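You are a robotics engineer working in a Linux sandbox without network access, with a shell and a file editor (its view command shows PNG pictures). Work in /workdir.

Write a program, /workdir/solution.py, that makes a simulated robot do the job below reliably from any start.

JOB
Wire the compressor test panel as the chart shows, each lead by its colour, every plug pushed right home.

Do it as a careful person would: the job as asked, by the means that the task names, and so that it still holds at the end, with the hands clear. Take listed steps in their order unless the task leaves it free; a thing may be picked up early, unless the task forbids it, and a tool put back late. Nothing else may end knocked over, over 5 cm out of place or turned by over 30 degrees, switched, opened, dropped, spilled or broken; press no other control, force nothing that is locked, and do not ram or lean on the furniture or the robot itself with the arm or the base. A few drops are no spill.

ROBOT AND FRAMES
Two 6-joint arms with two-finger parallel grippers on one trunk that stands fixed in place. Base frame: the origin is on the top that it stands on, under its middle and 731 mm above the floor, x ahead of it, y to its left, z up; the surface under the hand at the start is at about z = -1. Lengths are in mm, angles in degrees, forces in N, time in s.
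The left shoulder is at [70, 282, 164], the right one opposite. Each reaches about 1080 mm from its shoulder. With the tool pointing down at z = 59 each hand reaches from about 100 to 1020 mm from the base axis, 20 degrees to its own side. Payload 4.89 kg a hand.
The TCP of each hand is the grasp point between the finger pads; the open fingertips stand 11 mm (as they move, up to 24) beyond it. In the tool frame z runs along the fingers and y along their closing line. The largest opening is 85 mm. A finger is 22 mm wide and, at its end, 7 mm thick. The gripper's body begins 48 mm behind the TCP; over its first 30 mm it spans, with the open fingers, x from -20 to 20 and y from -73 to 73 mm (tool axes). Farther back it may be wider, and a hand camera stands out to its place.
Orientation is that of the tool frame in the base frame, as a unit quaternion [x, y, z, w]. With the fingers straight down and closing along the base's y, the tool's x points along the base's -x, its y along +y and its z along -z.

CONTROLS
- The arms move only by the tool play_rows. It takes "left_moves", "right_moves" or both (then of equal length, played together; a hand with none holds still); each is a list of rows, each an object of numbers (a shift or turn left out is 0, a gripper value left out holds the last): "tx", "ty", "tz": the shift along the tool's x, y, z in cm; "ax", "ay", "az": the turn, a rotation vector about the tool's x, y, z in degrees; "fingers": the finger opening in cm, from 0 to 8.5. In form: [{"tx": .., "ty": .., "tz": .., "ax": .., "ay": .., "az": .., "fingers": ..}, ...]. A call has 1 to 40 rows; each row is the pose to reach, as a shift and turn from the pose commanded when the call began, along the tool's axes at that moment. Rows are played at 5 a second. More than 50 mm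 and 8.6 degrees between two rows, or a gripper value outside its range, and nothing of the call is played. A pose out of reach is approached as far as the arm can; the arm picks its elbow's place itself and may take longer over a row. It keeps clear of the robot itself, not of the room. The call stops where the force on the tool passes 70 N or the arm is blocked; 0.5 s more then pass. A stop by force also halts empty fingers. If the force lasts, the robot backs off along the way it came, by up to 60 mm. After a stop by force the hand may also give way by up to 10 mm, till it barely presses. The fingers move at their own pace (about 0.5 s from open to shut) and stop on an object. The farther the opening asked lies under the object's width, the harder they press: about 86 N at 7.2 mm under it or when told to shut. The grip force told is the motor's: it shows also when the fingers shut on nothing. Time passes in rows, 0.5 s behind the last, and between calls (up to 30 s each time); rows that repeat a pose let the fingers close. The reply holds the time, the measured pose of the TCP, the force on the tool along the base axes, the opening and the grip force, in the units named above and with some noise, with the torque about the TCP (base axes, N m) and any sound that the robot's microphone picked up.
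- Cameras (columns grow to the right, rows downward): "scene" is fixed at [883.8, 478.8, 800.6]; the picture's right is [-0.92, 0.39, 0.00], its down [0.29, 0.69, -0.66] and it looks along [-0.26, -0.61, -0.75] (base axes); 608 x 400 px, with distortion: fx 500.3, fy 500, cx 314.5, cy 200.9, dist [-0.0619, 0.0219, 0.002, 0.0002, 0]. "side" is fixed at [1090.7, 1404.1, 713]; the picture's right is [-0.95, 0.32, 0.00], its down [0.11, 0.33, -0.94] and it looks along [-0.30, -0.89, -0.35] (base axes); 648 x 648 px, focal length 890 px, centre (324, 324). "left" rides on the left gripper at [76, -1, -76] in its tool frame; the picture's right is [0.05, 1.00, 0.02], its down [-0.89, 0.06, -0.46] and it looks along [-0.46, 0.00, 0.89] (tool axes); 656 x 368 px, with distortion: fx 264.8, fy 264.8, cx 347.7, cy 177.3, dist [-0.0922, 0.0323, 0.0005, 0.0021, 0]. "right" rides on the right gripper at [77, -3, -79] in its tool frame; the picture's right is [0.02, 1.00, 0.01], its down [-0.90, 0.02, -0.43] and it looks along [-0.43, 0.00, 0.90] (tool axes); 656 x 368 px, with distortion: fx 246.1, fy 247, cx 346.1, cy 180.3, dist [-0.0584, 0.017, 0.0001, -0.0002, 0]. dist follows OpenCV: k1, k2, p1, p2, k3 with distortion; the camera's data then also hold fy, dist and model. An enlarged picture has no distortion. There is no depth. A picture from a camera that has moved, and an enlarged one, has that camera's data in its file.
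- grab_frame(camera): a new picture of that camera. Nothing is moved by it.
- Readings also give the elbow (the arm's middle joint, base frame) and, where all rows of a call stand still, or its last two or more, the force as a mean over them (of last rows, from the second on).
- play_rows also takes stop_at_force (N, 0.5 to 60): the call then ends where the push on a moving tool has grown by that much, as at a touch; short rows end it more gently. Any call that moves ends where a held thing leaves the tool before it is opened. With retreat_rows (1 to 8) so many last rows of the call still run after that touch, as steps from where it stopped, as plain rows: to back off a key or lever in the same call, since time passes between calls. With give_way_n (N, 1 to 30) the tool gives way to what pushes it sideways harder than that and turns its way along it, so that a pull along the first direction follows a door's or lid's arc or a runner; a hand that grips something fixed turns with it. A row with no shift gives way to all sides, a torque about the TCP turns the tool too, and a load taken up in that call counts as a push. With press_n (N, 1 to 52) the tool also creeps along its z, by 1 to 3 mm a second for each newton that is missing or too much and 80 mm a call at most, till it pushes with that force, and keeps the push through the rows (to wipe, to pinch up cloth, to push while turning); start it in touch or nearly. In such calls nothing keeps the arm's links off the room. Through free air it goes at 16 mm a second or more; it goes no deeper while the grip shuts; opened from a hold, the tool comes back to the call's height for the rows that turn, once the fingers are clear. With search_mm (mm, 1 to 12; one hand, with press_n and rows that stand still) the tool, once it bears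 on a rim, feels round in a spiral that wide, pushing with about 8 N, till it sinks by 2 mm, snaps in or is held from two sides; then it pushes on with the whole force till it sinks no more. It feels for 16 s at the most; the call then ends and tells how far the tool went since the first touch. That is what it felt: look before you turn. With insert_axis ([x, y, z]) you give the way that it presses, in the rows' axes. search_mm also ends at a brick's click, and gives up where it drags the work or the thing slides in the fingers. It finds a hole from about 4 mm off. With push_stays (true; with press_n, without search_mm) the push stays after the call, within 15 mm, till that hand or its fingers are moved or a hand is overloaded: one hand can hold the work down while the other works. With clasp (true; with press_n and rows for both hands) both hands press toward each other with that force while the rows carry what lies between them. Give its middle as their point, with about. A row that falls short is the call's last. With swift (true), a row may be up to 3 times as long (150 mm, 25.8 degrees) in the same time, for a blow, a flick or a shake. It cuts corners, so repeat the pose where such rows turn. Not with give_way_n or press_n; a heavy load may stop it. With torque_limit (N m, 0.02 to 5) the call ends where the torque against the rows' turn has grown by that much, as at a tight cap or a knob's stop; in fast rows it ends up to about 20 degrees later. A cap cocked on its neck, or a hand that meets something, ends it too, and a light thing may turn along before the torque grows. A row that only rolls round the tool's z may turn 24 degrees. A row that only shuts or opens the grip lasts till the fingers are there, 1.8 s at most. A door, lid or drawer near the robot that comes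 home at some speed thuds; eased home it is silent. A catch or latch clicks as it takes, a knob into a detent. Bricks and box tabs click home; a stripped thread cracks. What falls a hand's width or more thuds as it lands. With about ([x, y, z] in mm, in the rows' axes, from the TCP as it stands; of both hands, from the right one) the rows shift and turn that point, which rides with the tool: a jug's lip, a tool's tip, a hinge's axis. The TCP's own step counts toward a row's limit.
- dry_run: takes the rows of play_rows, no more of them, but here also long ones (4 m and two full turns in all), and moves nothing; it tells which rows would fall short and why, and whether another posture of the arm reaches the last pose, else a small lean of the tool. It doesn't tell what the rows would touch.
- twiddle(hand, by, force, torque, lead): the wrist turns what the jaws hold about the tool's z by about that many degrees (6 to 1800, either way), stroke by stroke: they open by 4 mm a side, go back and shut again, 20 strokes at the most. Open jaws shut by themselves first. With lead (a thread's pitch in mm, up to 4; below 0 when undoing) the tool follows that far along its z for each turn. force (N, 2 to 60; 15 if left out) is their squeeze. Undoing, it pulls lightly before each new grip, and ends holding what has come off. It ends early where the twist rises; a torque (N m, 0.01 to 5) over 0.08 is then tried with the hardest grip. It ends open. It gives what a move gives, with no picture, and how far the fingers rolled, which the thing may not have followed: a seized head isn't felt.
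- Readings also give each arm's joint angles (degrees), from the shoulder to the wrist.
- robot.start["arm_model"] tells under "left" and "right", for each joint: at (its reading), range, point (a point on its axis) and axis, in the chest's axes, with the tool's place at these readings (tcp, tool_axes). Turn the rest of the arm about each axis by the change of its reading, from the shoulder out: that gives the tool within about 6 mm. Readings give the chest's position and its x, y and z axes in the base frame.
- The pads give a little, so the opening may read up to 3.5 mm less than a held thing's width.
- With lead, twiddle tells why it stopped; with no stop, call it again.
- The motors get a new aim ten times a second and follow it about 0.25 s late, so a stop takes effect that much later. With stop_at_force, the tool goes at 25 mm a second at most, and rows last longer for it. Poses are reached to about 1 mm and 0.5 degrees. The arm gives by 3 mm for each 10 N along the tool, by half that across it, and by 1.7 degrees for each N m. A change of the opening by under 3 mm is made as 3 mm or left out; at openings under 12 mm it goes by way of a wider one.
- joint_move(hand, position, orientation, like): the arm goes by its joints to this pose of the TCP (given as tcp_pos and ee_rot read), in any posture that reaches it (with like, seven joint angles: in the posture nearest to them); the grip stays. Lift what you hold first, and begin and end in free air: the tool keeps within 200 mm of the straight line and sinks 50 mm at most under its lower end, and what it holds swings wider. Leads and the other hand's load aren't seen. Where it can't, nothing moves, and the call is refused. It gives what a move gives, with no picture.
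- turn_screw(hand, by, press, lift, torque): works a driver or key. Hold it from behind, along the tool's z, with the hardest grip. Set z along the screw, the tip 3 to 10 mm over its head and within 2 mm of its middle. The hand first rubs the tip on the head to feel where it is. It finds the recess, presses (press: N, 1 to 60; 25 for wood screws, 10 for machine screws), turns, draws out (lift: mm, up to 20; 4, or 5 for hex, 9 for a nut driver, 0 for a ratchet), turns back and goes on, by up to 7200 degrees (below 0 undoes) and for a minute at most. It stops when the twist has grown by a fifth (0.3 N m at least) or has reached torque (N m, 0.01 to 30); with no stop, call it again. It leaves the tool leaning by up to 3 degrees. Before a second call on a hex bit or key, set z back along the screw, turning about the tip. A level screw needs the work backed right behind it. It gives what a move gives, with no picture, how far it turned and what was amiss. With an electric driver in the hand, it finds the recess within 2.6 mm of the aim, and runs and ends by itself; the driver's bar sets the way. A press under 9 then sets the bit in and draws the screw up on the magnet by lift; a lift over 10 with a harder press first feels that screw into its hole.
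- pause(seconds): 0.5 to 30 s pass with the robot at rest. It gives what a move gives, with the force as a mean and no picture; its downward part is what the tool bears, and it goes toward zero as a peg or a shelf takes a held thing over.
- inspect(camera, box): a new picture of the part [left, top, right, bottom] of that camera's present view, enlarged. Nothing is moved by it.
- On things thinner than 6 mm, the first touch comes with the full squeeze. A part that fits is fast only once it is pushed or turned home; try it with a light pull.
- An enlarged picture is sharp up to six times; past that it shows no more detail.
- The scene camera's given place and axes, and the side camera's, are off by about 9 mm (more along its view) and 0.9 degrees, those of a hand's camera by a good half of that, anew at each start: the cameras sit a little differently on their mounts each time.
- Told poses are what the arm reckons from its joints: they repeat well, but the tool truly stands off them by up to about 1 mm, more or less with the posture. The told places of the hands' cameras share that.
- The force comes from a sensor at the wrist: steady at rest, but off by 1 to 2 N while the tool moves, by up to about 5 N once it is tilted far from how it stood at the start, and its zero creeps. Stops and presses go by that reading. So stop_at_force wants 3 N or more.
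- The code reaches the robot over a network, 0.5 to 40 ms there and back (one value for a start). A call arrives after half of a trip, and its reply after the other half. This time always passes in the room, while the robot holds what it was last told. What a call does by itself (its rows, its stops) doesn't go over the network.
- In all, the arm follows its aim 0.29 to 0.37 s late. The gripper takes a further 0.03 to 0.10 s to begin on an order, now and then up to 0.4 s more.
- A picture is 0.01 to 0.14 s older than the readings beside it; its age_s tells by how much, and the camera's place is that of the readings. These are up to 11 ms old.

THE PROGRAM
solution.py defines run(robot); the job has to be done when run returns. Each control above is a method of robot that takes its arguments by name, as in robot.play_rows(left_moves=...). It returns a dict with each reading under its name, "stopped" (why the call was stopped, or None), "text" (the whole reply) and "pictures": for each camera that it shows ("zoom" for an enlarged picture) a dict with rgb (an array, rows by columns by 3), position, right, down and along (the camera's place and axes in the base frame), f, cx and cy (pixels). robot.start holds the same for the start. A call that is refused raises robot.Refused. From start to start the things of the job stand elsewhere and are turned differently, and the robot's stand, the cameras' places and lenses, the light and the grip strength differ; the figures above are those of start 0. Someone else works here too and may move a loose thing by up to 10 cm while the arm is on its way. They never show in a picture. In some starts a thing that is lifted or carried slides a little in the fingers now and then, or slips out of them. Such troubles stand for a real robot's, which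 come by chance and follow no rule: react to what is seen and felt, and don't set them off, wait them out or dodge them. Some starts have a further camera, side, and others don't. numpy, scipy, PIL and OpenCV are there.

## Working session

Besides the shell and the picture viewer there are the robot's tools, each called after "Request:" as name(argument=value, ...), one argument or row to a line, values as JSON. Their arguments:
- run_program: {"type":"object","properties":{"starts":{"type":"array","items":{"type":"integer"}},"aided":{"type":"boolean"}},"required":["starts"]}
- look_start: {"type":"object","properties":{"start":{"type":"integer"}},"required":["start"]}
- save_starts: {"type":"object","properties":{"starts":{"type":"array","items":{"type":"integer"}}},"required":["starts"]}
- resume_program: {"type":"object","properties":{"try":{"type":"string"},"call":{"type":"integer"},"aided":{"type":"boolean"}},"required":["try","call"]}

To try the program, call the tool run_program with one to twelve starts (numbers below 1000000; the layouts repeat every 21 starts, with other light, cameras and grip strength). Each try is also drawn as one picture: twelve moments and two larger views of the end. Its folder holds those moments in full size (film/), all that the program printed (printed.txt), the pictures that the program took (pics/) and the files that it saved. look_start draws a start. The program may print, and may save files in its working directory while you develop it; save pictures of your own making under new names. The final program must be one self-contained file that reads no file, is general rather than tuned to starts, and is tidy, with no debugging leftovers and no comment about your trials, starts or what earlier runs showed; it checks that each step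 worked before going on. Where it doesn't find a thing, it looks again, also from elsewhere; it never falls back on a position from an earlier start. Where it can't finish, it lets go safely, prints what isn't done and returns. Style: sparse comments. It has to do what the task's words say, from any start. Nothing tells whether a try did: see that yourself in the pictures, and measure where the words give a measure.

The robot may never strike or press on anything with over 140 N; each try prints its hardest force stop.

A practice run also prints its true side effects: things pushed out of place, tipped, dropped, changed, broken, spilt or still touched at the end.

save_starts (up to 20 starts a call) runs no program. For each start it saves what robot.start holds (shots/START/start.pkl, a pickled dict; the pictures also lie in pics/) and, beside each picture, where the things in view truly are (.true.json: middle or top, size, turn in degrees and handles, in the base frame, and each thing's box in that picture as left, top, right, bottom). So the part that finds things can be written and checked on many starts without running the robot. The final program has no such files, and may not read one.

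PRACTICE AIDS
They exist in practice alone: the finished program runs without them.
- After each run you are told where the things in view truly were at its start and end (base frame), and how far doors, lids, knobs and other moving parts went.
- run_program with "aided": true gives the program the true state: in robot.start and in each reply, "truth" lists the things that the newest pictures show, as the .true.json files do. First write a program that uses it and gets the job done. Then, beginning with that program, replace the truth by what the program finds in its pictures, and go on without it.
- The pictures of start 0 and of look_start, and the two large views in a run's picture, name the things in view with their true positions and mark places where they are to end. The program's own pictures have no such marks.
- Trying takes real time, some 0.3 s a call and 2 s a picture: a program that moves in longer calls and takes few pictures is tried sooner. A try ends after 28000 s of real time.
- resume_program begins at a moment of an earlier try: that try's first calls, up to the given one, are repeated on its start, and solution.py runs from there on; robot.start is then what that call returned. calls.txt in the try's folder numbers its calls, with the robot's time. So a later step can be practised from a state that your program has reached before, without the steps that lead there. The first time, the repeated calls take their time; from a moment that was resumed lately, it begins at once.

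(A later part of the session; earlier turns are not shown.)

```bash
cd /workdir && cat src/70_work.py src/60_setup.py
```

```text
# ------------------------------------------------------ poses for the work

SPOTS = (-150, -122, -94, -50, -22, 6, 50, 78, 106, 150)
PITCHES = (0, 8, -6, 16, -12, 24, 32)
DEPTH = 5.0


def in_hand(scale, pitch):
    """Where a plug sits in the tool's frame when the hand is pitched toward its cable."""
    sin, cos = np.sin(np.radians(pitch)), np.cos(np.radians(pitch))
    way = np.array([cos, 0, sin])
    tip = (DEPTH - 11 * abs(sin)) / cos
    nose = 11 * cos + tip * sin + 4.5 if pitch >= 0 else (11 - PANEL_TOP * scale * sin) / cos + 3.5
    return Plug(None, UP * (FINGERTIP - tip) + way * (nose - BODY * scale / 2), way)


def raised(pose, height):
    return pose + [0, 0, height, 0, 0, 0]


def shifted(pose, along_tool):
    return pose + np.r_[tool_axes(pose) @ along_tool, 0, 0, 0]


def slope(way):
    return np.degrees(np.arcsin(way[2]))


def grasp_pose(plug, held, twist=0.0, aside=0.0):
    """Tool pose that has the plug where held says, but for a twist and a shift aside."""
    heading = np.degrees(np.arctan2(-plug.way[1], -plug.way[0]))
    axes = rot("z", heading + twist) @ DOWN @ rot("y", slope(plug.way) + slope(held.way))
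    return pose_of(plug.centre - axes @ (held.centre - ACROSS * aside), axes)


def socket_pose(panel, socket, held, gap, roll):
    """Tool pose with the held plug in line with the socket, its body gap short of the face."""
    axes = panel.axes @ rot("x", roll) @ DOWN @ rot("y", slope(held.way))
    centre = panel.at([gap + BODY * panel.scale / 2, SOCKET_Y[socket] * panel.scale, 0])
    return pose_of(centre - axes @ held.centre, axes)


def holding_poses(panel, holds):
    """Shut fingers on top of the panel; a hold is (y, roll, pitch, yaw)."""
    y, roll, pitch, yaw = np.array(holds, float).T
    axes = panel.axes @ turn(np.c_[roll, pitch, 0 * y]) @ turn(np.outer(yaw, UP)) @ DOWN
    corner = np.abs(axes[:, 2]) @ [11, 7, 0]
    spots = panel.drawn(np.outer(y, ACROSS) + [-20, 0, PANEL_TOP])
    return pose_of(spots + np.outer(corner, UP) - FINGERTIP * axes[:, :, 2], axes)


def ready_pose(panel, socket, held, roll):
    return shifted(socket_pose(panel, socket, held, 20, roll), -34 * UP)


def seat(panel, socket):
    return Plug(None, panel.drawn([BODY / 2, SOCKET_Y[socket], 0]), -panel.axes @ OUT, 0.6)


def plan_push(rig, hand, socket, pitch, neighbours):
    """Cost, the pushing hand's roll and the other hand's hold for a socket."""
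    holds = np.array([hold for hold in itertools.product(SPOTS, range(-30, 31, 10), range(-40, 21, 10),
                                                         range(-120, 121, 30))
                      if abs(hold[0] - SOCKET_Y[socket]) < 180 and np.hypot(*hold[1:3]) < 43])
    poses = holding_poses(rig.panel, holds)
    costs = (0.8 * np.abs(holds[:, 0] - SOCKET_Y[socket]) + 0.04 * norm(holds[:, 1:3]) ** 2
             + np.abs(holds[:, 3]) / 9)
    held, best = in_hand(rig.panel.scale, pitch), (np.inf, None, None)
    for roll in -SIDE[hand] * np.array([0, 10, 20, 30, 40, 5, -10]):
        push = [socket_pose(rig.panel, socket, held, gap, roll) for gap in (-2, 18)]
        push.append(ready_pose(rig.panel, socket, held, roll))
        fingers = push[0][:3] + finger_outline(GIRTH * rig.panel.scale + 4) @ tool_axes(push[0]).T
        squeeze = sum(max(7 - norm(rig.panel.local(fingers)[:, 1:] / rig.panel.scale - [SOCKET_Y[k], 0]).min(), 0)
                      for k in neighbours)
        own = 0.06 * roll ** 2 + 12 * squeeze ** 2 + crowding(rig.room(hand, push).min(), 4)
        if own < best[0]:
            index, cost = rig.choose(OTHER[hand], poses, costs, push, 4, 4)
            if own + cost < best[0]:
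                best = (own + cost, roll, holds[index])
    return best


class Clutter:
    """What lies in the way of fingers that come down: known plugs, and edges in the views."""

    def __init__(self, views, heights, plugs, scale):
        self.views, self.heights = views, np.array(heights)
        along, radii = np.array([(17, 2), (14, 2), (8, 5.3), (4, 5), (0, 5), (-4, 5), (-8, 5.3),
                                 (-14, 3), (-18, 2), (-22, 1.5), (-26, 1.5)]).T * scale
        self.balls = np.reshape([plug.at(along) for plug in plugs], (-1, 3))
        self.radii = np.tile(radii, len(plugs))

    def cost(self, pose, opening):
        soles = finger_soles(opening)
        points = pose[:3] + soles @ tool_axes(pose).T
        offsets = points[:, None] - self.balls
        offsets[..., 2] = np.maximum(offsets[..., 2], 0)
        sunk = np.max(self.radii + 2 - norm(offsets), initial=0)
        columns = points[soles[:, 2] > 10, None] + self.heights[:, None] * UP
        return 14 * sunk ** 2 + 3 * occupied(self.views, columns).max(1).sum()


def plan_grasp(panel, plug, pitch, clutter, girth):
    """Cost, pose and opening of the freest grasp with this pitch."""
    best = (np.inf, None, None)
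    for back, twist, *gaps in itertools.product((0, 6), (0, -10, 10, -20, 20), *[(4, 2.6, 1.5)] * 2):
        cost = (0.06 * pitch ** 2 - 3 * min(pitch, 0) + 5 * back + 1.5 * abs(twist)
                + sum(40 / gap ** 2 for gap in gaps))
        if cost < best[0]:
            held = in_hand(panel.scale, pitch)
            held.centre = held.at(back)
            opening = girth * panel.scale + 22 * np.tan(np.radians(abs(twist))) + sum(gaps)
            pose = grasp_pose(plug, held, twist, (gaps[1] - gaps[0]) / 2)
            outline = pose[:3] + finger_outline(opening) @ tool_axes(pose).T
            cost += 2 * crowding(8 * panel_distance(outline, panel).min(), 8)
            if cost < best[0]:
                best = min(best, (cost + clutter.cost(pose, opening), pose, opening), key=lambda option: option[0])
    return best


def hover_poses(rig, hand, plug, grasp):
    """Two poses to look at the plug from: a little aside, and nearly straight above it."""
    back = -unit(plug.way * [1, 1, 0])
    options = np.array(list(itertools.product((55, 25, 0), (95, 120, 150), (0.0, 0.5, 1.0))))
    poses = [np.r_[plug.centre + back * a + UP * (b + 10), grasp[3], grasp[4:] * c] for a, b, c in options]
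    index, _ = rig.choose(hand, poses, options @ [-1, 1, 30], least=2)
    above = raised(grasp, 85) if index is None else poses[index]
    options = np.array(list(itertools.product((55, -55, 35, -35), (0, -25, 25), (0, 30))))
    poses = [above + np.r_[np.cross(UP, back) * a + back * b + UP * c, 0, 0, 0] for a, b, c in options]
    outward = rig.panel.local(np.array(poses)[:, :3])[:, 0]
    index, _ = rig.choose(hand, poses, np.abs(options) @ [-2, 1, 1] - 0.3 * outward, least=2)
    return raised(above, 50) if index is None else poses[index], above


def waiting_pose(rig, hand, goal, others):
    """A pose near goal that is clear of all the other hand's poses."""
    side, level = SIDE[hand], rig.panel.origin[2]
    poses = np.array([(x, side * y, level + z, *goal[3:] * [1, share, share]) for x, y, z, share in
                      itertools.product(range(200, 561, 60), range(-120, 421, 45), (145, 225, 325), (0, 1))])
    poses = np.r_[[goal], poses[np.abs(rig.panel.local(poses[:, :3])[:, 1]) < 400]]
    index, _ = rig.choose(hand, poses, 0.3 * norm(poses - goal), others, 4, 15)
    if index is None:
        raise Failed(f"no place to wait for the {hand} hand")
    return poses[index]


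# ------------------------------------------------------- getting bearings

PANEL_DOUBT = np.array([30, 30, 15, 10, 0.1])
CHART_DOUBT = np.array([40, 40, 15, 10, 0.008])
MOUNT_DOUBT = np.array([4, 4, 4, 0.5, 0.5, 0.5])
OVERHEAD = ((70, 110, 290), (75, 60, -35), 0)
ASIDE = ((70, 260, 190), (-10, 90, 20), -65)
FACING = ((170, 170, 170), (-20, 80, 20), -155)
READING = ((110, 150, 250), (-240, 40, 130), -160)
INKS = np.array([(-1, 0, -0.2), (-0.7, 1, 0.9), (-0.1, 0, 0.9), (-0.6, -0.9, -1), (0.3, 0, -0.2)])


def chart_corners(chart):
    return chart.drawn([ACROSS * y + CHART_DOWN * v for y in (-220, 220) for v in (-5, 150)])


def panel_corners(panel, low, high):
    return panel.drawn([(x, y, z) for x, z in ((-40, PANEL_TOP), (5, -12)) for y in (low, high)])


def locate_chart(pictures, panel):
    guesses = [Frame(panel.at([x, 0, 215]), panel.yaw + yaw)
               for x in range(-420, -140, 25) for yaw in range(-24, 25, 6)]
    _, chart = max((sweep(p, CHART_LABELS, guesses, 2.5, (220, 35)) for p in pictures),
                   key=lambda match: match[0])
    fits = [fit_frame([p], CHART_LABELS, chart, CHART_DOUBT, (22, 8)) for p in pictures]
    chart, agreeing = max(fits, key=lambda fit: fit[1])
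    return chart if agreeing >= 6 else None


def locate_panel(pictures, guess, scales):
    guesses = [Frame(guess.origin, guess.yaw + yaw, scale)
               for yaw in np.arange(-15, 15.1, 1.5) for scale in scales]
    score, panel = max((sweep(p, PANEL_LABELS, guesses, 1.3, (110, 100)) for p in pictures),
                       key=lambda match: match[0])
    return panel if score > 0.25 else None


def wire_ink(picture, frame, terminal):
    """Colour of the wire under a terminal's dot against the paper; None if it is hidden."""
    middle = frame.drawn(ACROSS * SOCKET_Y[terminal] * CHART_PITCH + CHART_DOWN * 127)
    patch, seen = picture.sample(grid(middle, frame.axes @ ACROSS, frame.axes @ CHART_DOWN, 25, 45))
    profile = np.median(patch[-18:-4], 0)
    paper = np.linspace(profile[:4].mean(0), profile[-4:].mean(0), 25) + 1
    inks = profile / paper
    column = 8 + int(np.argmax(np.convolve(norm(inks - 1), np.ones(5), "same")[8:17]))
    dot = patch[3:11, column - 2:column + 3].mean((1, 2)).min() / paper.mean()
    even = norm(inks[np.abs(np.arange(25) - column) > 5] - 1).max() < 0.25
    return inks[column - 1:column + 2].mean(0) if seen.all() and even and dot < 0.8 else None


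def read_chart(pictures, chart):
    """The colour of the wire that leaves each terminal, or None if unsure."""
    fits = [fit_frame([picture], CHART_LABELS, chart, CHART_DOUBT, (22, 6)) for picture in pictures]
    wiring = []
    for terminal in range(len(TERMINALS)):
        inks = [wire_ink(picture, frame, terminal)
                for picture, (frame, agreeing) in zip(pictures, fits) if agreeing >= 6]
        tints = np.array([OPPONENT @ np.log(ink + 0.01) for ink in inks if ink is not None])
        if not len(tints):
            return None
        tint = np.average(tints, 0, norm(tints))
        wiring.append(COLOURS[norm(np.tanh(tint / [0.5, 0.3, 0.15]) - INKS).argmin()])
    return wiring if all(wiring.count(colour) in (0, 2) for colour in COLOURS) else None


def calibrate(rig, panel_views, chart_views):
    """Fit the panel, the chart and the cameras' mounts to pictures from several sides."""
    cameras = list(rig.fix)
    prior = np.r_[rig.panel.vector(), rig.chart.vector(), np.zeros(6 * len(cameras))]
    doubt = np.concatenate([PANEL_DOUBT, CHART_DOUBT]
                           + [MOUNT_DOUBT * (1 if camera in HANDS else 2) for camera in cameras])
    for marks, reach in ((PANEL_LABELS, 14), (PANEL_LABELS + SOCKETS, 5)):
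        seen = [(0, sightings(p, marks, rig.panel, reach * (1 if p.camera in HANDS else 2)))
                for p in panel_views]
        seen += [(1, sightings(p, CHART_LABELS, rig.chart, 2.5 * reach)) for p in chart_views]

        def residuals(v):
            frames, fix = (Frame.of(v[:5]), Frame.of(v[5:10])), dict(zip(cameras, v[10:].reshape(-1, 6)))
            return np.concatenate([misses(s, frames[k], fix[s[0].camera]) / (0.4, 1.2)[k] for k, s in seen]
                                  + [(v - prior) / doubt])

        start = np.concatenate([rig.panel.vector(), rig.chart.vector(), *rig.fix.values()])
        fit = least_squares(residuals, start, loss="soft_l1", x_scale=doubt, max_nfev=40)
        rig.panel, rig.chart = Frame.of(fit.x[:5]), Frame.of(fit.x[5:10])
        for camera, fix in zip(cameras, fit.x[10:].reshape(-1, 6)):
            rig.fix[camera][:] = fix
    errors = {hand: np.concatenate([misses(s, rig.panel) for k, s in seen if not k and s[0].camera == hand])
              for hand in HANDS}
    return all(np.sum(norm(e.reshape(-1, 2)) < 1.5) >= max(12, 0.35 * len(e)) for e in errors.values())


def take_posts(rig, post, leftward=0):
    """Bring both cameras near (eye, target, yaw), given in the panel's frame for the left one."""
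    chosen = {}
    shifts = np.array(list(itertools.product((0, -40, -80, -130, -180, 50), (0, -40, 40, 90, -90),
                                             (0, 50, 100), (0, 25, -25))))
    for hand in ("right", "left"):
        mirror = np.array([1, SIDE[hand], 1])
        (eye, target), yaw = post[:2] + ACROSS * leftward * (hand == "left"), post[2]
        poses = rig.camera_poses(hand, rig.panel.at((eye + shifts[:, :3]) * mirror),
                                 rig.panel.at((target + shifts[:, :3] * ACROSS / 2) * mirror),
                                 rig.panel.yaw + SIDE[hand] * (yaw + shifts[:, 3]))
        best, _ = rig.choose(hand, poses, norm(shifts * [0.2, 0.2, 0.2, 1.5]), chosen.values(), -10, 30)
        if best is None:
            raise Failed(f"no place to look from for the {hand} hand")
        chosen[hand] = poses[best]
    rig.travel({hand: [pose] for hand, pose in chosen.items()}, dict.fromkeys(HANDS, 0), rest=2)


def draw_back(rig):
    """Lift both hands toward their shoulders, which tips the arms away from the work."""
    rows = {}
    for hand in HANDS:
        pose = rig.aim[hand]
        out = pose[:2] - rig.arms[hand].base[:2]
        rise = max(380 - pose[2], 50)
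        back = unit(out) * np.clip(norm(out) - 420, 0, 150)
        rows[hand] = stepped(pose, [pose + np.r_[-back * 0.4, rise * 0.8, 0, 0, 0],
                                    pose + np.r_[-back, rise, 0, 0, 0]])
    rig.play(rows)


def first_bearings(rig):
    """Rough places of the panel and the chart, from the fixed cameras; returns the chart's pictures."""
    pictures = [rig.first["scene"]]
    for last_try in (False, True):
        rig.panel = find_board(pictures)
        if rig.panel:
            guess = Frame(rig.panel.at([-270, 0, 215]), rig.panel.yaw, 1.5)
            views = [rig.shoot(camera, chart_corners(guess)) for camera in rig.fixed_cameras]
            rig.chart = locate_chart(views, rig.panel)
            if rig.chart:
                return views
        if last_try:
            raise Failed("the panel and its chart were not found")
        draw_back(rig)
        pictures = [rig.shoot(camera) for camera in rig.first]


def get_bearings(rig):
    """Find the panel and the chart exactly, calibrate the cameras and read the chart."""
    chart_views = first_bearings(rig)
    log('rough', rig.panel.vector(), rig.chart.vector())  #D
    for _ in range(2):
        panel_views = []
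        for post in (OVERHEAD, ASIDE, FACING):
            take_posts(rig, post)
            if post is OVERHEAD:
                rig.panel = locate_panel([rig.shoot(hand) for hand in HANDS], rig.panel,
                                         np.arange(1.0, 1.36, 0.025)) or rig.panel
            panel_views += [rig.shoot(hand, panel_corners(rig.panel, *SIDE[hand] * np.array(span)))
                            for hand in HANDS for span in ((15, 175), (-100, 40))]
        take_posts(rig, READING)
        panel_views.append(rig.shoot("scene", panel_corners(rig.panel, -200, 200)))
        fresh = [rig.shoot(camera, chart_corners(rig.chart)) for camera in ("scene", *HANDS)]
        rig.chart = locate_chart(fresh, rig.panel) or rig.chart
        dump('setup', cal=panel_views, cp=chart_views + fresh, panel=rig.panel.vector(), chart=rig.chart.vector())  #D
        calibrated = calibrate(rig, panel_views, fresh)
        wiring = read_chart(chart_views + fresh, rig.chart)
        log('cal', calibrated, rig.panel.vector(), rig.chart.vector(), wiring)  #D
        if calibrated and wiring:
            return wiring
    raise Failed("the chart could not be read" if calibrated else "the panel could not be measured")
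```

```bash
cd /workdir && cat src/80_job.py
```

```text
# ------------------------------------------------------- order of the work

def covers(span, lead):
    return min(lead) < max(span) + 35 and max(lead) > min(span) - 35


def free_leads(spans, leads):
    """Leads that can be wired without their loop coming to lie on another loose one."""
    return [c for c in leads if not any(covers(spans[c], leads[other]) for other in leads if other != c)]


def leads_to_park(spans, leads):
    """The fewest leads from the left end that must go aside so that all can be wired in turn."""
    order = sorted(leads, key=lambda colour: -np.mean(leads[colour]))
    for count in range(3):
        rest = {colour: leads[colour] for colour in order[count:]}
        while free := free_leads(spans, rest):
            del rest[free[0]]
        if not rest:
            break
    return order[:count]


# ------------------------------------------------------------------ the job

Grasp = namedtuple("Grasp", "cost purpose hand pitch pose opening")
LOOKOUTS = (OVERHEAD, ((150, 200, 300), (110, 170, -35), -30), ((170, 90, 200), (60, 60, -35), -150))
LANDING = (14, 6, 3.5, 2, 0.7, -0.6, -2, -4, -6)
HOME_GAP = 1.6
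MOST_MOVES = 48


class Job:
    def __init__(self, rig, wiring):
        self.rig, self.wiring, self.scale = rig, wiring, rig.panel.scale
        self.home, self.half_in = set(), {}
        self.loose, self.views, self.mirages = [], [], []
        self.misses = Counter()
        self.pushes, self.planned_for = {}, rig.panel
        self.leftmost = 0

    def open_sockets(self, colour):
        return [k for k, wire in enumerate(self.wiring)
                if wire == colour and k not in self.home and k not in self.half_in]

    def across(self, plug):
        return self.rig.panel.local(plug.centre)[1]

    def work(self):
        for _ in range(MOST_MOVES):
            try:
                self.survey()
                if self.half_in:
                    self.push_again(*self.half_in.popitem())
                elif self.loose:
                    self.fetch(*self.next_move())
                else:
                    return
            except Failed as problem:
                log('FAILED', problem)  #D
                print("Trying again:", problem)
                let_go(self.rig)

    # looking

    def survey(self):
        """Look from above, and from elsewhere while plugs are missing."""
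        rig, self.views = self.rig, []
        for post in LOOKOUTS:
            usual = post is OVERHEAD
            take_posts(rig, post, np.clip(self.leftmost - 290, 0, 130) * usual)
            if any(holds(rig, hand) for hand in HANDS):
                raise Failed("a lead is still in the fingers")
            strips = [(hand, ys) for hand in HANDS for ys in ((-70, 270), (-270, 70), (190, 500))
                      if ys[0] < 0 or not usual or (hand == "left" and self.leftmost > 230)]
            regions = [rig.panel.at([(x, SIDE[hand] * y, -35) for x in (-45, 180 if usual else 280) for y in ys])
                       for hand, ys in strips]
            pictures = [rig.shoot(hand, region) for (hand, _), region in zip(strips, regions)]
            if usual:
                self.follow_panel(pictures)
            self.views += [View(p, region.mean(0), self.scale) for p, region in zip(pictures, regions)]
            dump('survey', views=pictures, home=set(self.home), mids=[r.mean(0) for r in regions])  #D
            all_seated = self.check_sockets(post is LOOKOUTS[-1])
            if self.count_plugs() and all_seated:
                break
        self.leftmost = max(map(self.across, self.loose), default=0)

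    def follow_panel(self, pictures):
        rig, doubt = self.rig, [15, 15, 0.05, 4, 0.0003]
        panel, agreeing = fit_frame(pictures, PANEL_LABELS, rig.panel, doubt, (12, 4))
        if agreeing < 10:
            wide = [rig.shoot(hand) for hand in HANDS]
            guess = locate_panel(wide, rig.panel, [self.scale]) or rig.panel
            panel, agreeing = fit_frame(pictures + wide, PANEL_LABELS, guess, doubt, (12, 4))
        log('panel', agreeing, panel.vector())  #D
        if agreeing < 5:
            raise Failed("the panel was lost from sight")
        rig.panel = panel
        if norm((panel.vector() - self.planned_for.vector()) * [1, 1, 1, 3, 0]) > 4:
            self.pushes, self.planned_for = {}, panel

    def check_sockets(self, last_look):
        """Note which plugs are home or half in; False while one that was pushed in doesn't show."""
        self.half_in, all_seen = {}, True
        for socket, colour in enumerate(self.wiring):
            plug, gap = seated_plug(self.views, self.rig.panel, socket)
            if socket in self.home and (plug.score < 0.45 or abs(gap) > 1 or plug.colour != colour) or socket not in self.home and plug.score > 0.25: log('  seat', TERMINALS[socket], plug.colour, plug.score, gap)  #D
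            if plug.score > 0.25 if socket in self.home else plug.score > 0.5 and plug.colour == colour:
                if gap < HOME_GAP + self.misses[socket]:
                    self.home.add(socket)
                else:
                    self.home.discard(socket)
                    self.half_in[socket] = gap
            elif last_look:
                self.home.discard(socket)
            elif socket in self.home:
                all_seen = False
        return all_seen

    def count_plugs(self):
        """Keep the best seen loose plugs of each colour; True if none is missing and the next one is sure."""
        found = find_plugs(self.views, self.rig.panel, self.seats())
        for plug in found:
            plug.score -= 0.15 * sum(p.colour == plug.colour and overlap(p, plug) for p in self.mirages)
        found = sorted((plug for plug in found if plug.score > 0.3), key=lambda plug: -plug.score)
        self.loose = [plug for colour in COLOURS
                      for plug in [p for p in found if p.colour == colour][:len(self.open_sockets(colour))]]
        log('loose', *['%s%s%.2f(%d,%d,%d,%d)' % ('' if p in self.loose else '~', p.colour[:3], p.score, *self.rig.panel.local(p.centre), wrap(np.degrees(np.arctan2(-p.way[1], -p.way[0])) - self.rig.panel.yaw)) for p in found if p in self.loose or p.score > 0.45])  #D
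        complete = len(self.loose) + len(self.seats()) == len(self.wiring)
        return complete and (not self.loose or self.next_move()[0].score > 0.48)

    def seats(self):
        return [seat(self.rig.panel, socket) for socket in (*self.home, *self.half_in)]

    def clutter(self, plug, close_views=None):
        others = [other for other in self.loose if other is not plug] + self.seats()
        heights = np.arange(2, 42, 3) if close_views else [2]
        return Clutter(close_views or self.views, heights, others, self.scale)

    # choosing

    def next_move(self):
        """The plug to take next, and either its socket or how far to the left it is to lie."""
        plugs = {colour: sorted((p for p in self.loose if p.colour == colour), key=self.across) for colour in COLOURS}
        leads = {colour: [self.across(p) for p in ends] for colour, ends in plugs.items() if ends}
        spans = {colour: SOCKET_Y[self.open_sockets(colour)] * self.scale for colour in leads}
        begun = [colour for colour in leads if len(spans[colour]) == 1 and self.misses[colour] < 5]
        if not begun:
            edge = BOARD_HALF * self.scale
            aside = [plug for colour in leads_to_park(spans, leads) for plug in plugs[colour][::-1]]
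            for rank, plug in enumerate(aside):
                if self.across(plug) < edge and self.misses[plug.colour] < 5:
                    return plug, None, edge + 45 * (len(aside) - rank) - 5

        def effort(colour):
            way = [*spans[colour], *leads[colour]]
            crossed = sum(covers(way, leads[other]) for other in leads if other != colour)
            return np.ptp(way) + 200 * crossed + 1000 * (colour not in free) + 2000 * (self.misses[colour] // 5)

        free = free_leads(spans, leads)
        colour = min(begun or leads, key=effort)
        ends, sockets = plugs[colour], self.open_sockets(colour)
        if np.mean(spans[colour]) > np.mean(leads[colour]):
            ends, sockets = ends[::-1], sockets[::-1]
        # The leading plug goes to the far socket, unless that would drag the other one along.
        drags = abs(SOCKET_Y[sockets[0]] * self.scale - self.across(ends[-1])) > 290
        swapped = self.misses[colour] % 5 > 2
        return ends[-1 if swapped else 0], sockets[-1 if drags or swapped else 0], None

    def push_plan(self, hand, socket, pitch):
        key = (hand, socket, pitch, tuple(k for k in (socket - 1, socket + 1) if k in self.home))
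        if key not in self.pushes:
            self.pushes[key] = plan_push(self.rig, *key)
        return self.pushes[key]

    def choose_grasp(self, plug, socket, cable, clutter, hands):
        """The best way to take the plug: to wire it, to lay it elsewhere, or to tug it free by its cable."""
        rig, best = self.rig, Grasp(np.inf, *[None] * 5)
        options = [("lay", 80 if socket is None else 450, plug, GIRTH, PITCHES)]
        options += [("tug", 520, piece, CORD + 3, (0, 16)) for piece in cable]
        if socket is not None:
            options.insert(0, ("wire", 75, plug, GIRTH, PITCHES))
        for purpose, effort, thing, girth, pitches in options:
            effort += 300 * self.misses[plug.colour, purpose]
            for pitch in pitches:
                if effort + 0.06 * pitch ** 2 + 15 < best.cost:
                    cost, pose, opening = plan_grasp(rig.panel, thing, pitch, clutter, girth)
                    for hand in hands if effort + cost < best.cost else ():
                        total = effort + cost + crowding(rig.room(hand, [pose, raised(pose, 50)]).min(), 3)
                        if purpose != "wire":
                            total += 0.2 * max(-SIDE[hand] * self.across(plug), 0)
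                        elif total + 10 < best.cost:
                            total += self.push_plan(hand, socket, pitch)[0] - 75
                        else:
                            continue
                        if total < best.cost:
                            best = Grasp(total, purpose, hand, pitch, pose, opening)
        log('  grasp', best.cost, *best[1:4], best.pose, best.opening)  #D
        if best.purpose is None:
            raise Failed(f"a {plug.colour} plug is out of reach")
        return best

    def free_spot(self, hand, held, near, clutter):
        """Tool pose that lays the held plug down in the open, close to near in the panel's frame."""
        rig, poses, costs = self.rig, [], []
        for x, y, yaw in itertools.product((85, 115, 145), near + np.arange(-150, 151, 15), (0, -25, 25)):
            if -190 * self.scale < y < 460 and abs(y - BOARD_HALF * self.scale) > 20:
                plug = Plug(None, lying_at(rig.panel, x, y), rig.panel.axes @ rot("z", yaw) @ -OUT)
                poses.append(grasp_pose(plug, held))
                costs.append(abs(y - near) + 0.5 * x + abs(yaw)
                             + sum(clutter.cost(poses[-1], opening) for opening in (0, 26)) / 2)
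        index, _ = rig.choose(hand, poses, np.array(costs))
        if index is None:
            raise Failed("no place to lay a plug down")
        return poses[index]

    # handling

    def fetch(self, plug, socket, place):
        rig = self.rig
        log('FETCH', plug.colour, rig.panel.local(plug.centre), socket is not None and TERMINALS[socket], place)  #D
        self.misses[plug.colour] += 1
        straight = [Plug(None, plug.at(-along), plug.way) for along in (35, 60)]
        grasp = self.choose_grasp(plug, socket, straight, self.clutter(plug), HANDS if place is None else HANDS[:1])
        hand = grasp.hand
        views = self.look_closer(plug, grasp)
        seen = close_plug(views, rig.panel, plug)
        if seen is None:
            self.mirages.append(plug)
            raise Failed(f"a {plug.colour} plug is not where it was seen")
        cable = trace_cable(views, seen, self.scale)[1:]
        for piece in cable:
            piece.centre = lying_at(rig.panel, *rig.panel.local(piece.centre)[:2])
        grasp = self.choose_grasp(seen, socket, cable, self.clutter(plug, views), [hand])
        self.misses[plug.colour, grasp.purpose] += 1
        held = self.grip(seen, grasp)
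        if grasp.purpose == "tug":
            self.tug(hand)
        elif grasp.purpose == "lay":
            near = 0.6 * self.across(seen) if place is None else place
            self.lay_down(hand, self.free_spot(hand, held, near, self.clutter(plug)))
        elif not self.wire(hand, held, socket, grasp.pitch):
            self.lay_down(hand, self.free_spot(hand, held, SOCKET_Y[socket] * self.scale, self.clutter(plug)))
        if grasp.purpose == "wire" or place is not None and grasp.purpose == "lay":
            self.misses[plug.colour] = self.misses[plug.colour, "tug"] = 0
        self.misses[plug.colour, "wire"] = self.misses[plug.colour, "lay"] = 0

    def approach(self, hand, way, then=(), fingers=None, **options):
        """Take one hand along a way while the other gives it room, also for the poses that follow."""
        rig, other = self.rig, OTHER[hand]
        wait = waiting_pose(rig, other, rig.aim[other], [*way, *then])
        rig.travel({hand: way, other: [wait]}, None if fingers is None else {hand: fingers}, **options)

    def look_closer(self, plug, grasp):
        rig, hand = self.rig, grasp.hand
        aside, above = hover_poses(rig, hand, plug, grasp.pose)
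        region = plug.at(-15) + 58 * np.array([OUT, -OUT, ACROSS, -ACROSS]) @ rot("z", grasp.pose[3]).T
        self.approach(hand, [aside], [above, grasp.pose], 0, rest=2)
        pictures = [rig.shoot(hand, region)]
        rig.move(hand, above, rest=1)
        pictures.append(rig.shoot(hand, region))
        dump('hover', views=pictures, plug=plug)  #D
        return [View(picture, plug.centre, self.scale) for picture in pictures]

    def grip(self, plug, grasp):
        """Shut the fingers on the plug or its cable; returns the plug in the tool's frame."""
        rig, (_, purpose, hand, _, pose, opening) = self.rig, grasp
        self.approach(hand, [raised(pose, 70), raised(pose, 45)], [pose], opening, carrying=hand)
        rig.settle(hand)
        stopped = rig.move(hand, pose, stride=5, stop_at_force=13)
        short = rig.measured(hand)[2] - pose[2]
        log('  landed', rig.measured(hand) - rig.unwound(hand, pose), rig.force(hand), rig.opening(hand))  #D
        if stopped and short > 5 or short > 12:
            dump('missed', views=[rig.shoot(c, plug.centre + 45 * np.r_[np.eye(3), -np.eye(3)]) for c in (hand, 'scene')])  #D
            raise Failed(f"something is in the way beside a {plug.colour} plug")
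        rig.move(hand, raised(pose, short + 0.3 if rig.force(hand)[2] > 3 else 0), fingers=0, rest=1)
        girth = (CORD if purpose == "tug" else GIRTH) * self.scale
        log('  shut', rig.opening(hand), girth, rig.force(hand))  #D
        if not (0.7 < rig.opening(hand) < 3 * girth if purpose == "tug" else abs(rig.opening(hand) - girth) < 1.3):
            dump('missed', views=[rig.shoot(c, plug.centre + 45 * np.r_[np.eye(3), -np.eye(3)]) for c in (hand, 'scene')])  #D
            raise Failed(f"the fingers did not get hold of a {plug.colour} plug")
        here = rig.measured(hand)
        centre, way = np.array([plug.centre - here[:3], plug.way]) @ tool_axes(here) * [1, 0, 1]
        return Plug(plug.colour, centre, unit(way))

    def lift_toward(self, hand, goal):
        """Waypoints that take a held plug up and clear of the panel."""
        rig, here = self.rig, self.rig.aim[hand]
        up = raised(here, max(rig.panel.origin[2] + 50 - here[2], 0))
        out = up + np.r_[rig.panel.axes @ OUT * max(60 - rig.panel.local(up[:3])[0], 0), 0, 0, 0]
        options = out + np.outer((0, 0.15, 0.3, 0.6), rig.unwound(hand, goal) - out)
        return [here + (up - here) * 0.4, options[np.argmax(rig.room(hand, options) > 3)]]

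    def tug(self, hand):
        rig = self.rig
        here = raised(rig.aim[hand], 5)
        along, outward = -tool_axes(here)[:, 0] * [1, 1, 0], rig.panel.axes @ OUT
        pull = 45 * unit(along + outward * np.clip((150 - rig.panel.local(here[:3])[0]) / 70, -1.5, 1.5))
        rig.move(hand, here, here + np.r_[pull, 0, 0, 0], stride=5, stop_at_force=10)
        let_go(rig)

    def lay_down(self, hand, pose):
        rig = self.rig
        self.approach(hand, self.lift_toward(hand, raised(pose, 60)) + [raised(pose, 60), raised(pose, 14)],
                      [pose], carrying=hand, rest=0)
        rig.move(hand, raised(pose, -4), stride=4, stop_at_force=5)
        log('  laid', rig.panel.local(pose[:3]), rig.measured(hand)[2] - pose[2], rig.opening(hand))  #D
        self.leftmost = max(self.leftmost, rig.panel.local(pose[:3])[1])
        let_go(rig)

    def hold_panel(self, hand, way, hold, fingers=None):
        """Take the hand along its way, while the other one comes down on the panel and presses."""
        rig, other = self.rig, OTHER[hand]
        down = holding_poses(rig.panel, [hold])[0]
        wait = waiting_pose(rig, other, raised(down, 90), way)
        landing = [shifted(down, -45 * UP)] + [raised(down, height) for height in LANDING]
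        rig.travel({hand: way, other: [wait] * (len(way) - 1) + landing}, fingers, rest=0, carrying=hand)
        log('  preload', rig.force(other), rig.force(hand), rig.opening(hand), hold)  #D
        if rig.force(other)[2] < 6:
            return False
        rig.play({other: [rig.aim[other]] * 4}, press_n=50, push_stays=True,
                 insert_axis=(-tool_axes(rig.aim[other])[2]).tolist())
        log('  pressed', rig.force(other), rig.measured(other) - rig.unwound(other, down))  #D
        return rig.force(other)[2] > 25

    def wire(self, hand, held, socket, pitch):
        """Carry the plug to its socket and push it in; False if it is still in the fingers."""
        rig = self.rig
        _, roll, hold = self.push_plan(hand, socket, pitch)
        ready = ready_pose(rig.panel, socket, held, roll)
        holding = self.hold_panel(hand, self.lift_toward(hand, ready) + [ready], hold)
        if rig.opening(hand) < 1.5:
            raise Failed(f"a {held.colour} plug slipped out of the fingers")
        here = rig.measured(hand)
        centre = here[:3] + tool_axes(here) @ held.centre
        picture = rig.shoot(hand, centre + 34 * np.array([OUT, -OUT]) @ tool_axes(here).T)
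        seen = held_plug(View(picture, centre, self.scale), here, held)
        panel = self.panel_near(hand, socket)
        dump('held', views=[picture], held=held, hand=hand)  #D
        log('  held', seen.score, seen.centre - held.centre, slope(seen.way) - slope(held.way), 'roll', roll)  #D
        if holding and panel and seen.score > 0.45 and self.can_push(hand, socket, seen, roll):
            for rise in (0, 2.5, -2.5):
                start = raised(socket_pose(panel, socket, seen, PIN * self.scale + 4, roll), rise)
                rig.move(hand, raised(socket_pose(panel, socket, seen, 17, roll), rise), start, stride=20)
                if norm(rig.force(hand)) < 6:
                    rig.settle(hand)
                if self.push(hand, socket, raised(socket_pose(panel, socket, seen, 0, roll), rise), 2.5):
                    self.release(hand)
                    return True
            rig.move(hand, socket_pose(panel, socket, seen, 17, roll), stride=10)
        rig.travel({hand: [ready], OTHER[hand]: [shifted(rig.aim[OTHER[hand]], -70 * UP)]}, rest=0)
        return False

    def can_push(self, hand, socket, held, roll):
        """Whether the plug sits in the fingers so that it can go home before they meet anything."""
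        rig = self.rig
        pose = socket_pose(rig.panel, socket, held, 0, roll)
        fingers = pose[:3] + finger_outline(GIRTH * self.scale) @ tool_axes(pose).T
        log('  can', panel_distance(fingers, rig.panel).min(), held.centre, rig.room(hand, pose)[0], rig.apart(hand, pose, rig.aim[OTHER[hand]])[0])  #D
        return (panel_distance(fingers, rig.panel).min() > 0.5 and held.centre[0] < 14
                and held.centre[2] < FINGERTIP and rig.room(hand, pose)[0] > 0
                and rig.apart(hand, pose, rig.aim[OTHER[hand]])[0] > -6)

    def panel_near(self, hand, socket):
        """The panel as the hand's camera sees it from close by, or None."""
        rig = self.rig
        picture = rig.shoot(hand, panel_corners(rig.panel, SOCKET_Y[socket] - 60, SOCKET_Y[socket] + 60))
        panel, agreeing = fit_frame([picture], PANEL_LABELS, rig.panel, [8, 8, 0.05, 1.5, 0.0003], (9,))
        log('  local', agreeing, panel.vector() - rig.panel.vector())  #D
        return panel if agreeing >= 2 else None

    def push(self, hand, socket, home, first):
        """Push ever harder toward the pose home; False if the pin bears on the face instead."""
        rig, asked, heard = self.rig, first, len(self.rig.sounds)
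        outward = rig.panel.axes @ OUT
        for next_force in (30, 42, 52, 58, 58, 58):
            stopped = rig.move(hand, home + np.r_[outward * asked, 0, 0, 0], stride=2.5)
            gap, force = (rig.measured(hand) - home)[:3] @ outward, rig.force(hand) @ outward
            log('  push', asked, (rig.measured(hand) - home)[:3] @ rig.panel.axes, rig.force(hand) @ rig.panel.axes, rig.force(OTHER[hand]) @ rig.panel.axes)  #D
            if any("snap" in sound for sound in rig.sounds[heard:]):
                self.home.add(socket)
                break
            if gap > PIN * self.scale - 2 and force > 18:
                return False
            if stopped or force > 54 or gap < -3:
                break
            asked -= np.clip(0.25 * (next_force - force), 0.5, 7)
        return True

    def release(self, hand):
        rig, other = self.rig, OTHER[hand]
        here = rig.measured(hand)
        rig.play({hand: [here] * 4}, {hand: np.array([0, 0, 1, 1]) * (GIRTH * self.scale + 5)})
        rig.travel({hand: [shifted(here, [-3, 0, -35]), shifted(here, [-8, 0, -80])],
                    other: [raised(rig.aim[other], 20), shifted(rig.aim[other], -80 * UP)]}, rest=0)

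    def push_again(self, socket, gap):
        """Take a plug that is only partly in its socket and push it home."""
        rig = self.rig
        log('AGAIN', TERMINALS[socket], gap)  #D
        self.misses[socket] += 0.3
        hand, pitch = min(itertools.product(HANDS, (0, 16)), key=lambda o: self.push_plan(o[0], socket, o[1])[0])
        _, roll, hold = self.push_plan(hand, socket, pitch)
        if hold is None:
            raise Failed(f"terminal {TERMINALS[socket]} is out of reach")
        held = in_hand(self.scale, pitch)
        pose = socket_pose(rig.panel, socket, held, gap, roll)
        way = [shifted(pose, -80 * UP), shifted(pose, -30 * UP)]
        if not self.hold_panel(hand, way, hold, {hand: GIRTH * self.scale + 6}):
            raise Failed("the panel could not be held")
        rig.settle(hand)
        if not rig.move(hand, pose, stride=5, stop_at_force=8):
            rig.move(hand, pose, fingers=0, rest=1)
            if rig.opening(hand) > 0.8 * GIRTH * self.scale:
                self.push(hand, socket, socket_pose(rig.panel, socket, held, 0, roll), gap - 4)
        self.release(hand)


def holds(rig, hand):
    return rig.opening(hand) > 0.7 and rig.state[hand + "_gripper_force"] > 10


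def let_go(rig):
    """Set down what a hand holds, and lift the hands off the work."""
    for hand in HANDS:
        if holds(rig, hand):
            here = rig.measured(hand)
            x, y, z = rig.panel.local(here[:3])
            if z > 5:
                lowest = lying_at(rig.panel, x, y)[2] + FINGERTIP - DEPTH
                rig.move(hand, raised(here, lowest - here[2]), stride=5, stop_at_force=6)
                here = rig.measured(hand)
            # A plug that its cable pulls aside wedges between fingers that are only just open.
            widths = rig.opening(hand) + np.array([34, 24, 14, 6])
            free = [panel_distance(here[:3] + finger_outline(width) @ tool_axes(here).T, rig.panel).min() > 2
                    for width in widths]
            rig.play({hand: [raised(here, height) for height in (0, 0, 1, 3, 5, 8, 12, 18, 26)]},
                     {hand: np.minimum(padded(widths[::-1], 9), widths[np.argmax(free) if any(free) else -1])})
    rig.play({hand: stepped(pose, [raised(pose, max(rig.panel.origin[2] + 70 - pose[2], 25))])
              for hand, pose in rig.aim.items()})


def withdraw(rig):
    """Leave both hands high over the work, as far from the chart as they can be."""
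    chosen = {}
    for hand in ("right", "left"):
        poses = np.array([(x, SIDE[hand] * y, rig.panel.origin[2] + z, 0, 0, 0) for x, y, z in
                          itertools.product(range(250, 551, 50), range(0, 401, 50), (220, 280, 340))])
        costs = 0.05 * norm(poses - rig.aim[hand]) - np.minimum(rig.room(hand, poses), 90)
        index, _ = rig.choose(hand, poses, costs, chosen.values(), -10, 40)
        chosen[hand] = rig.aim[hand] if index is None else poses[index]
    rig.travel({hand: [pose] for hand, pose in chosen.items()}, dict.fromkeys(HANDS, 60), rest=2)
    log('withdrawn', [rig.room(hand, rig.aim[hand]) for hand in HANDS])  #D


def run(robot):
    rig, job = Rig(robot), None
    try:
        job = Job(rig, get_bearings(rig))
        job.work()
    except (Failed, robot.Refused) as problem:
        print("Stopped:", problem)
    try:
        if job:
            let_go(rig)
            withdraw(rig)
    except (Failed, robot.Refused) as problem:
        print("The hands could not be drawn back:", problem)
    undone = [name for socket, name in enumerate(TERMINALS) if not job or socket not in job.home]
    print("Not wired: " + ", ".join(undone) if undone else "All plugs are home.")
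```

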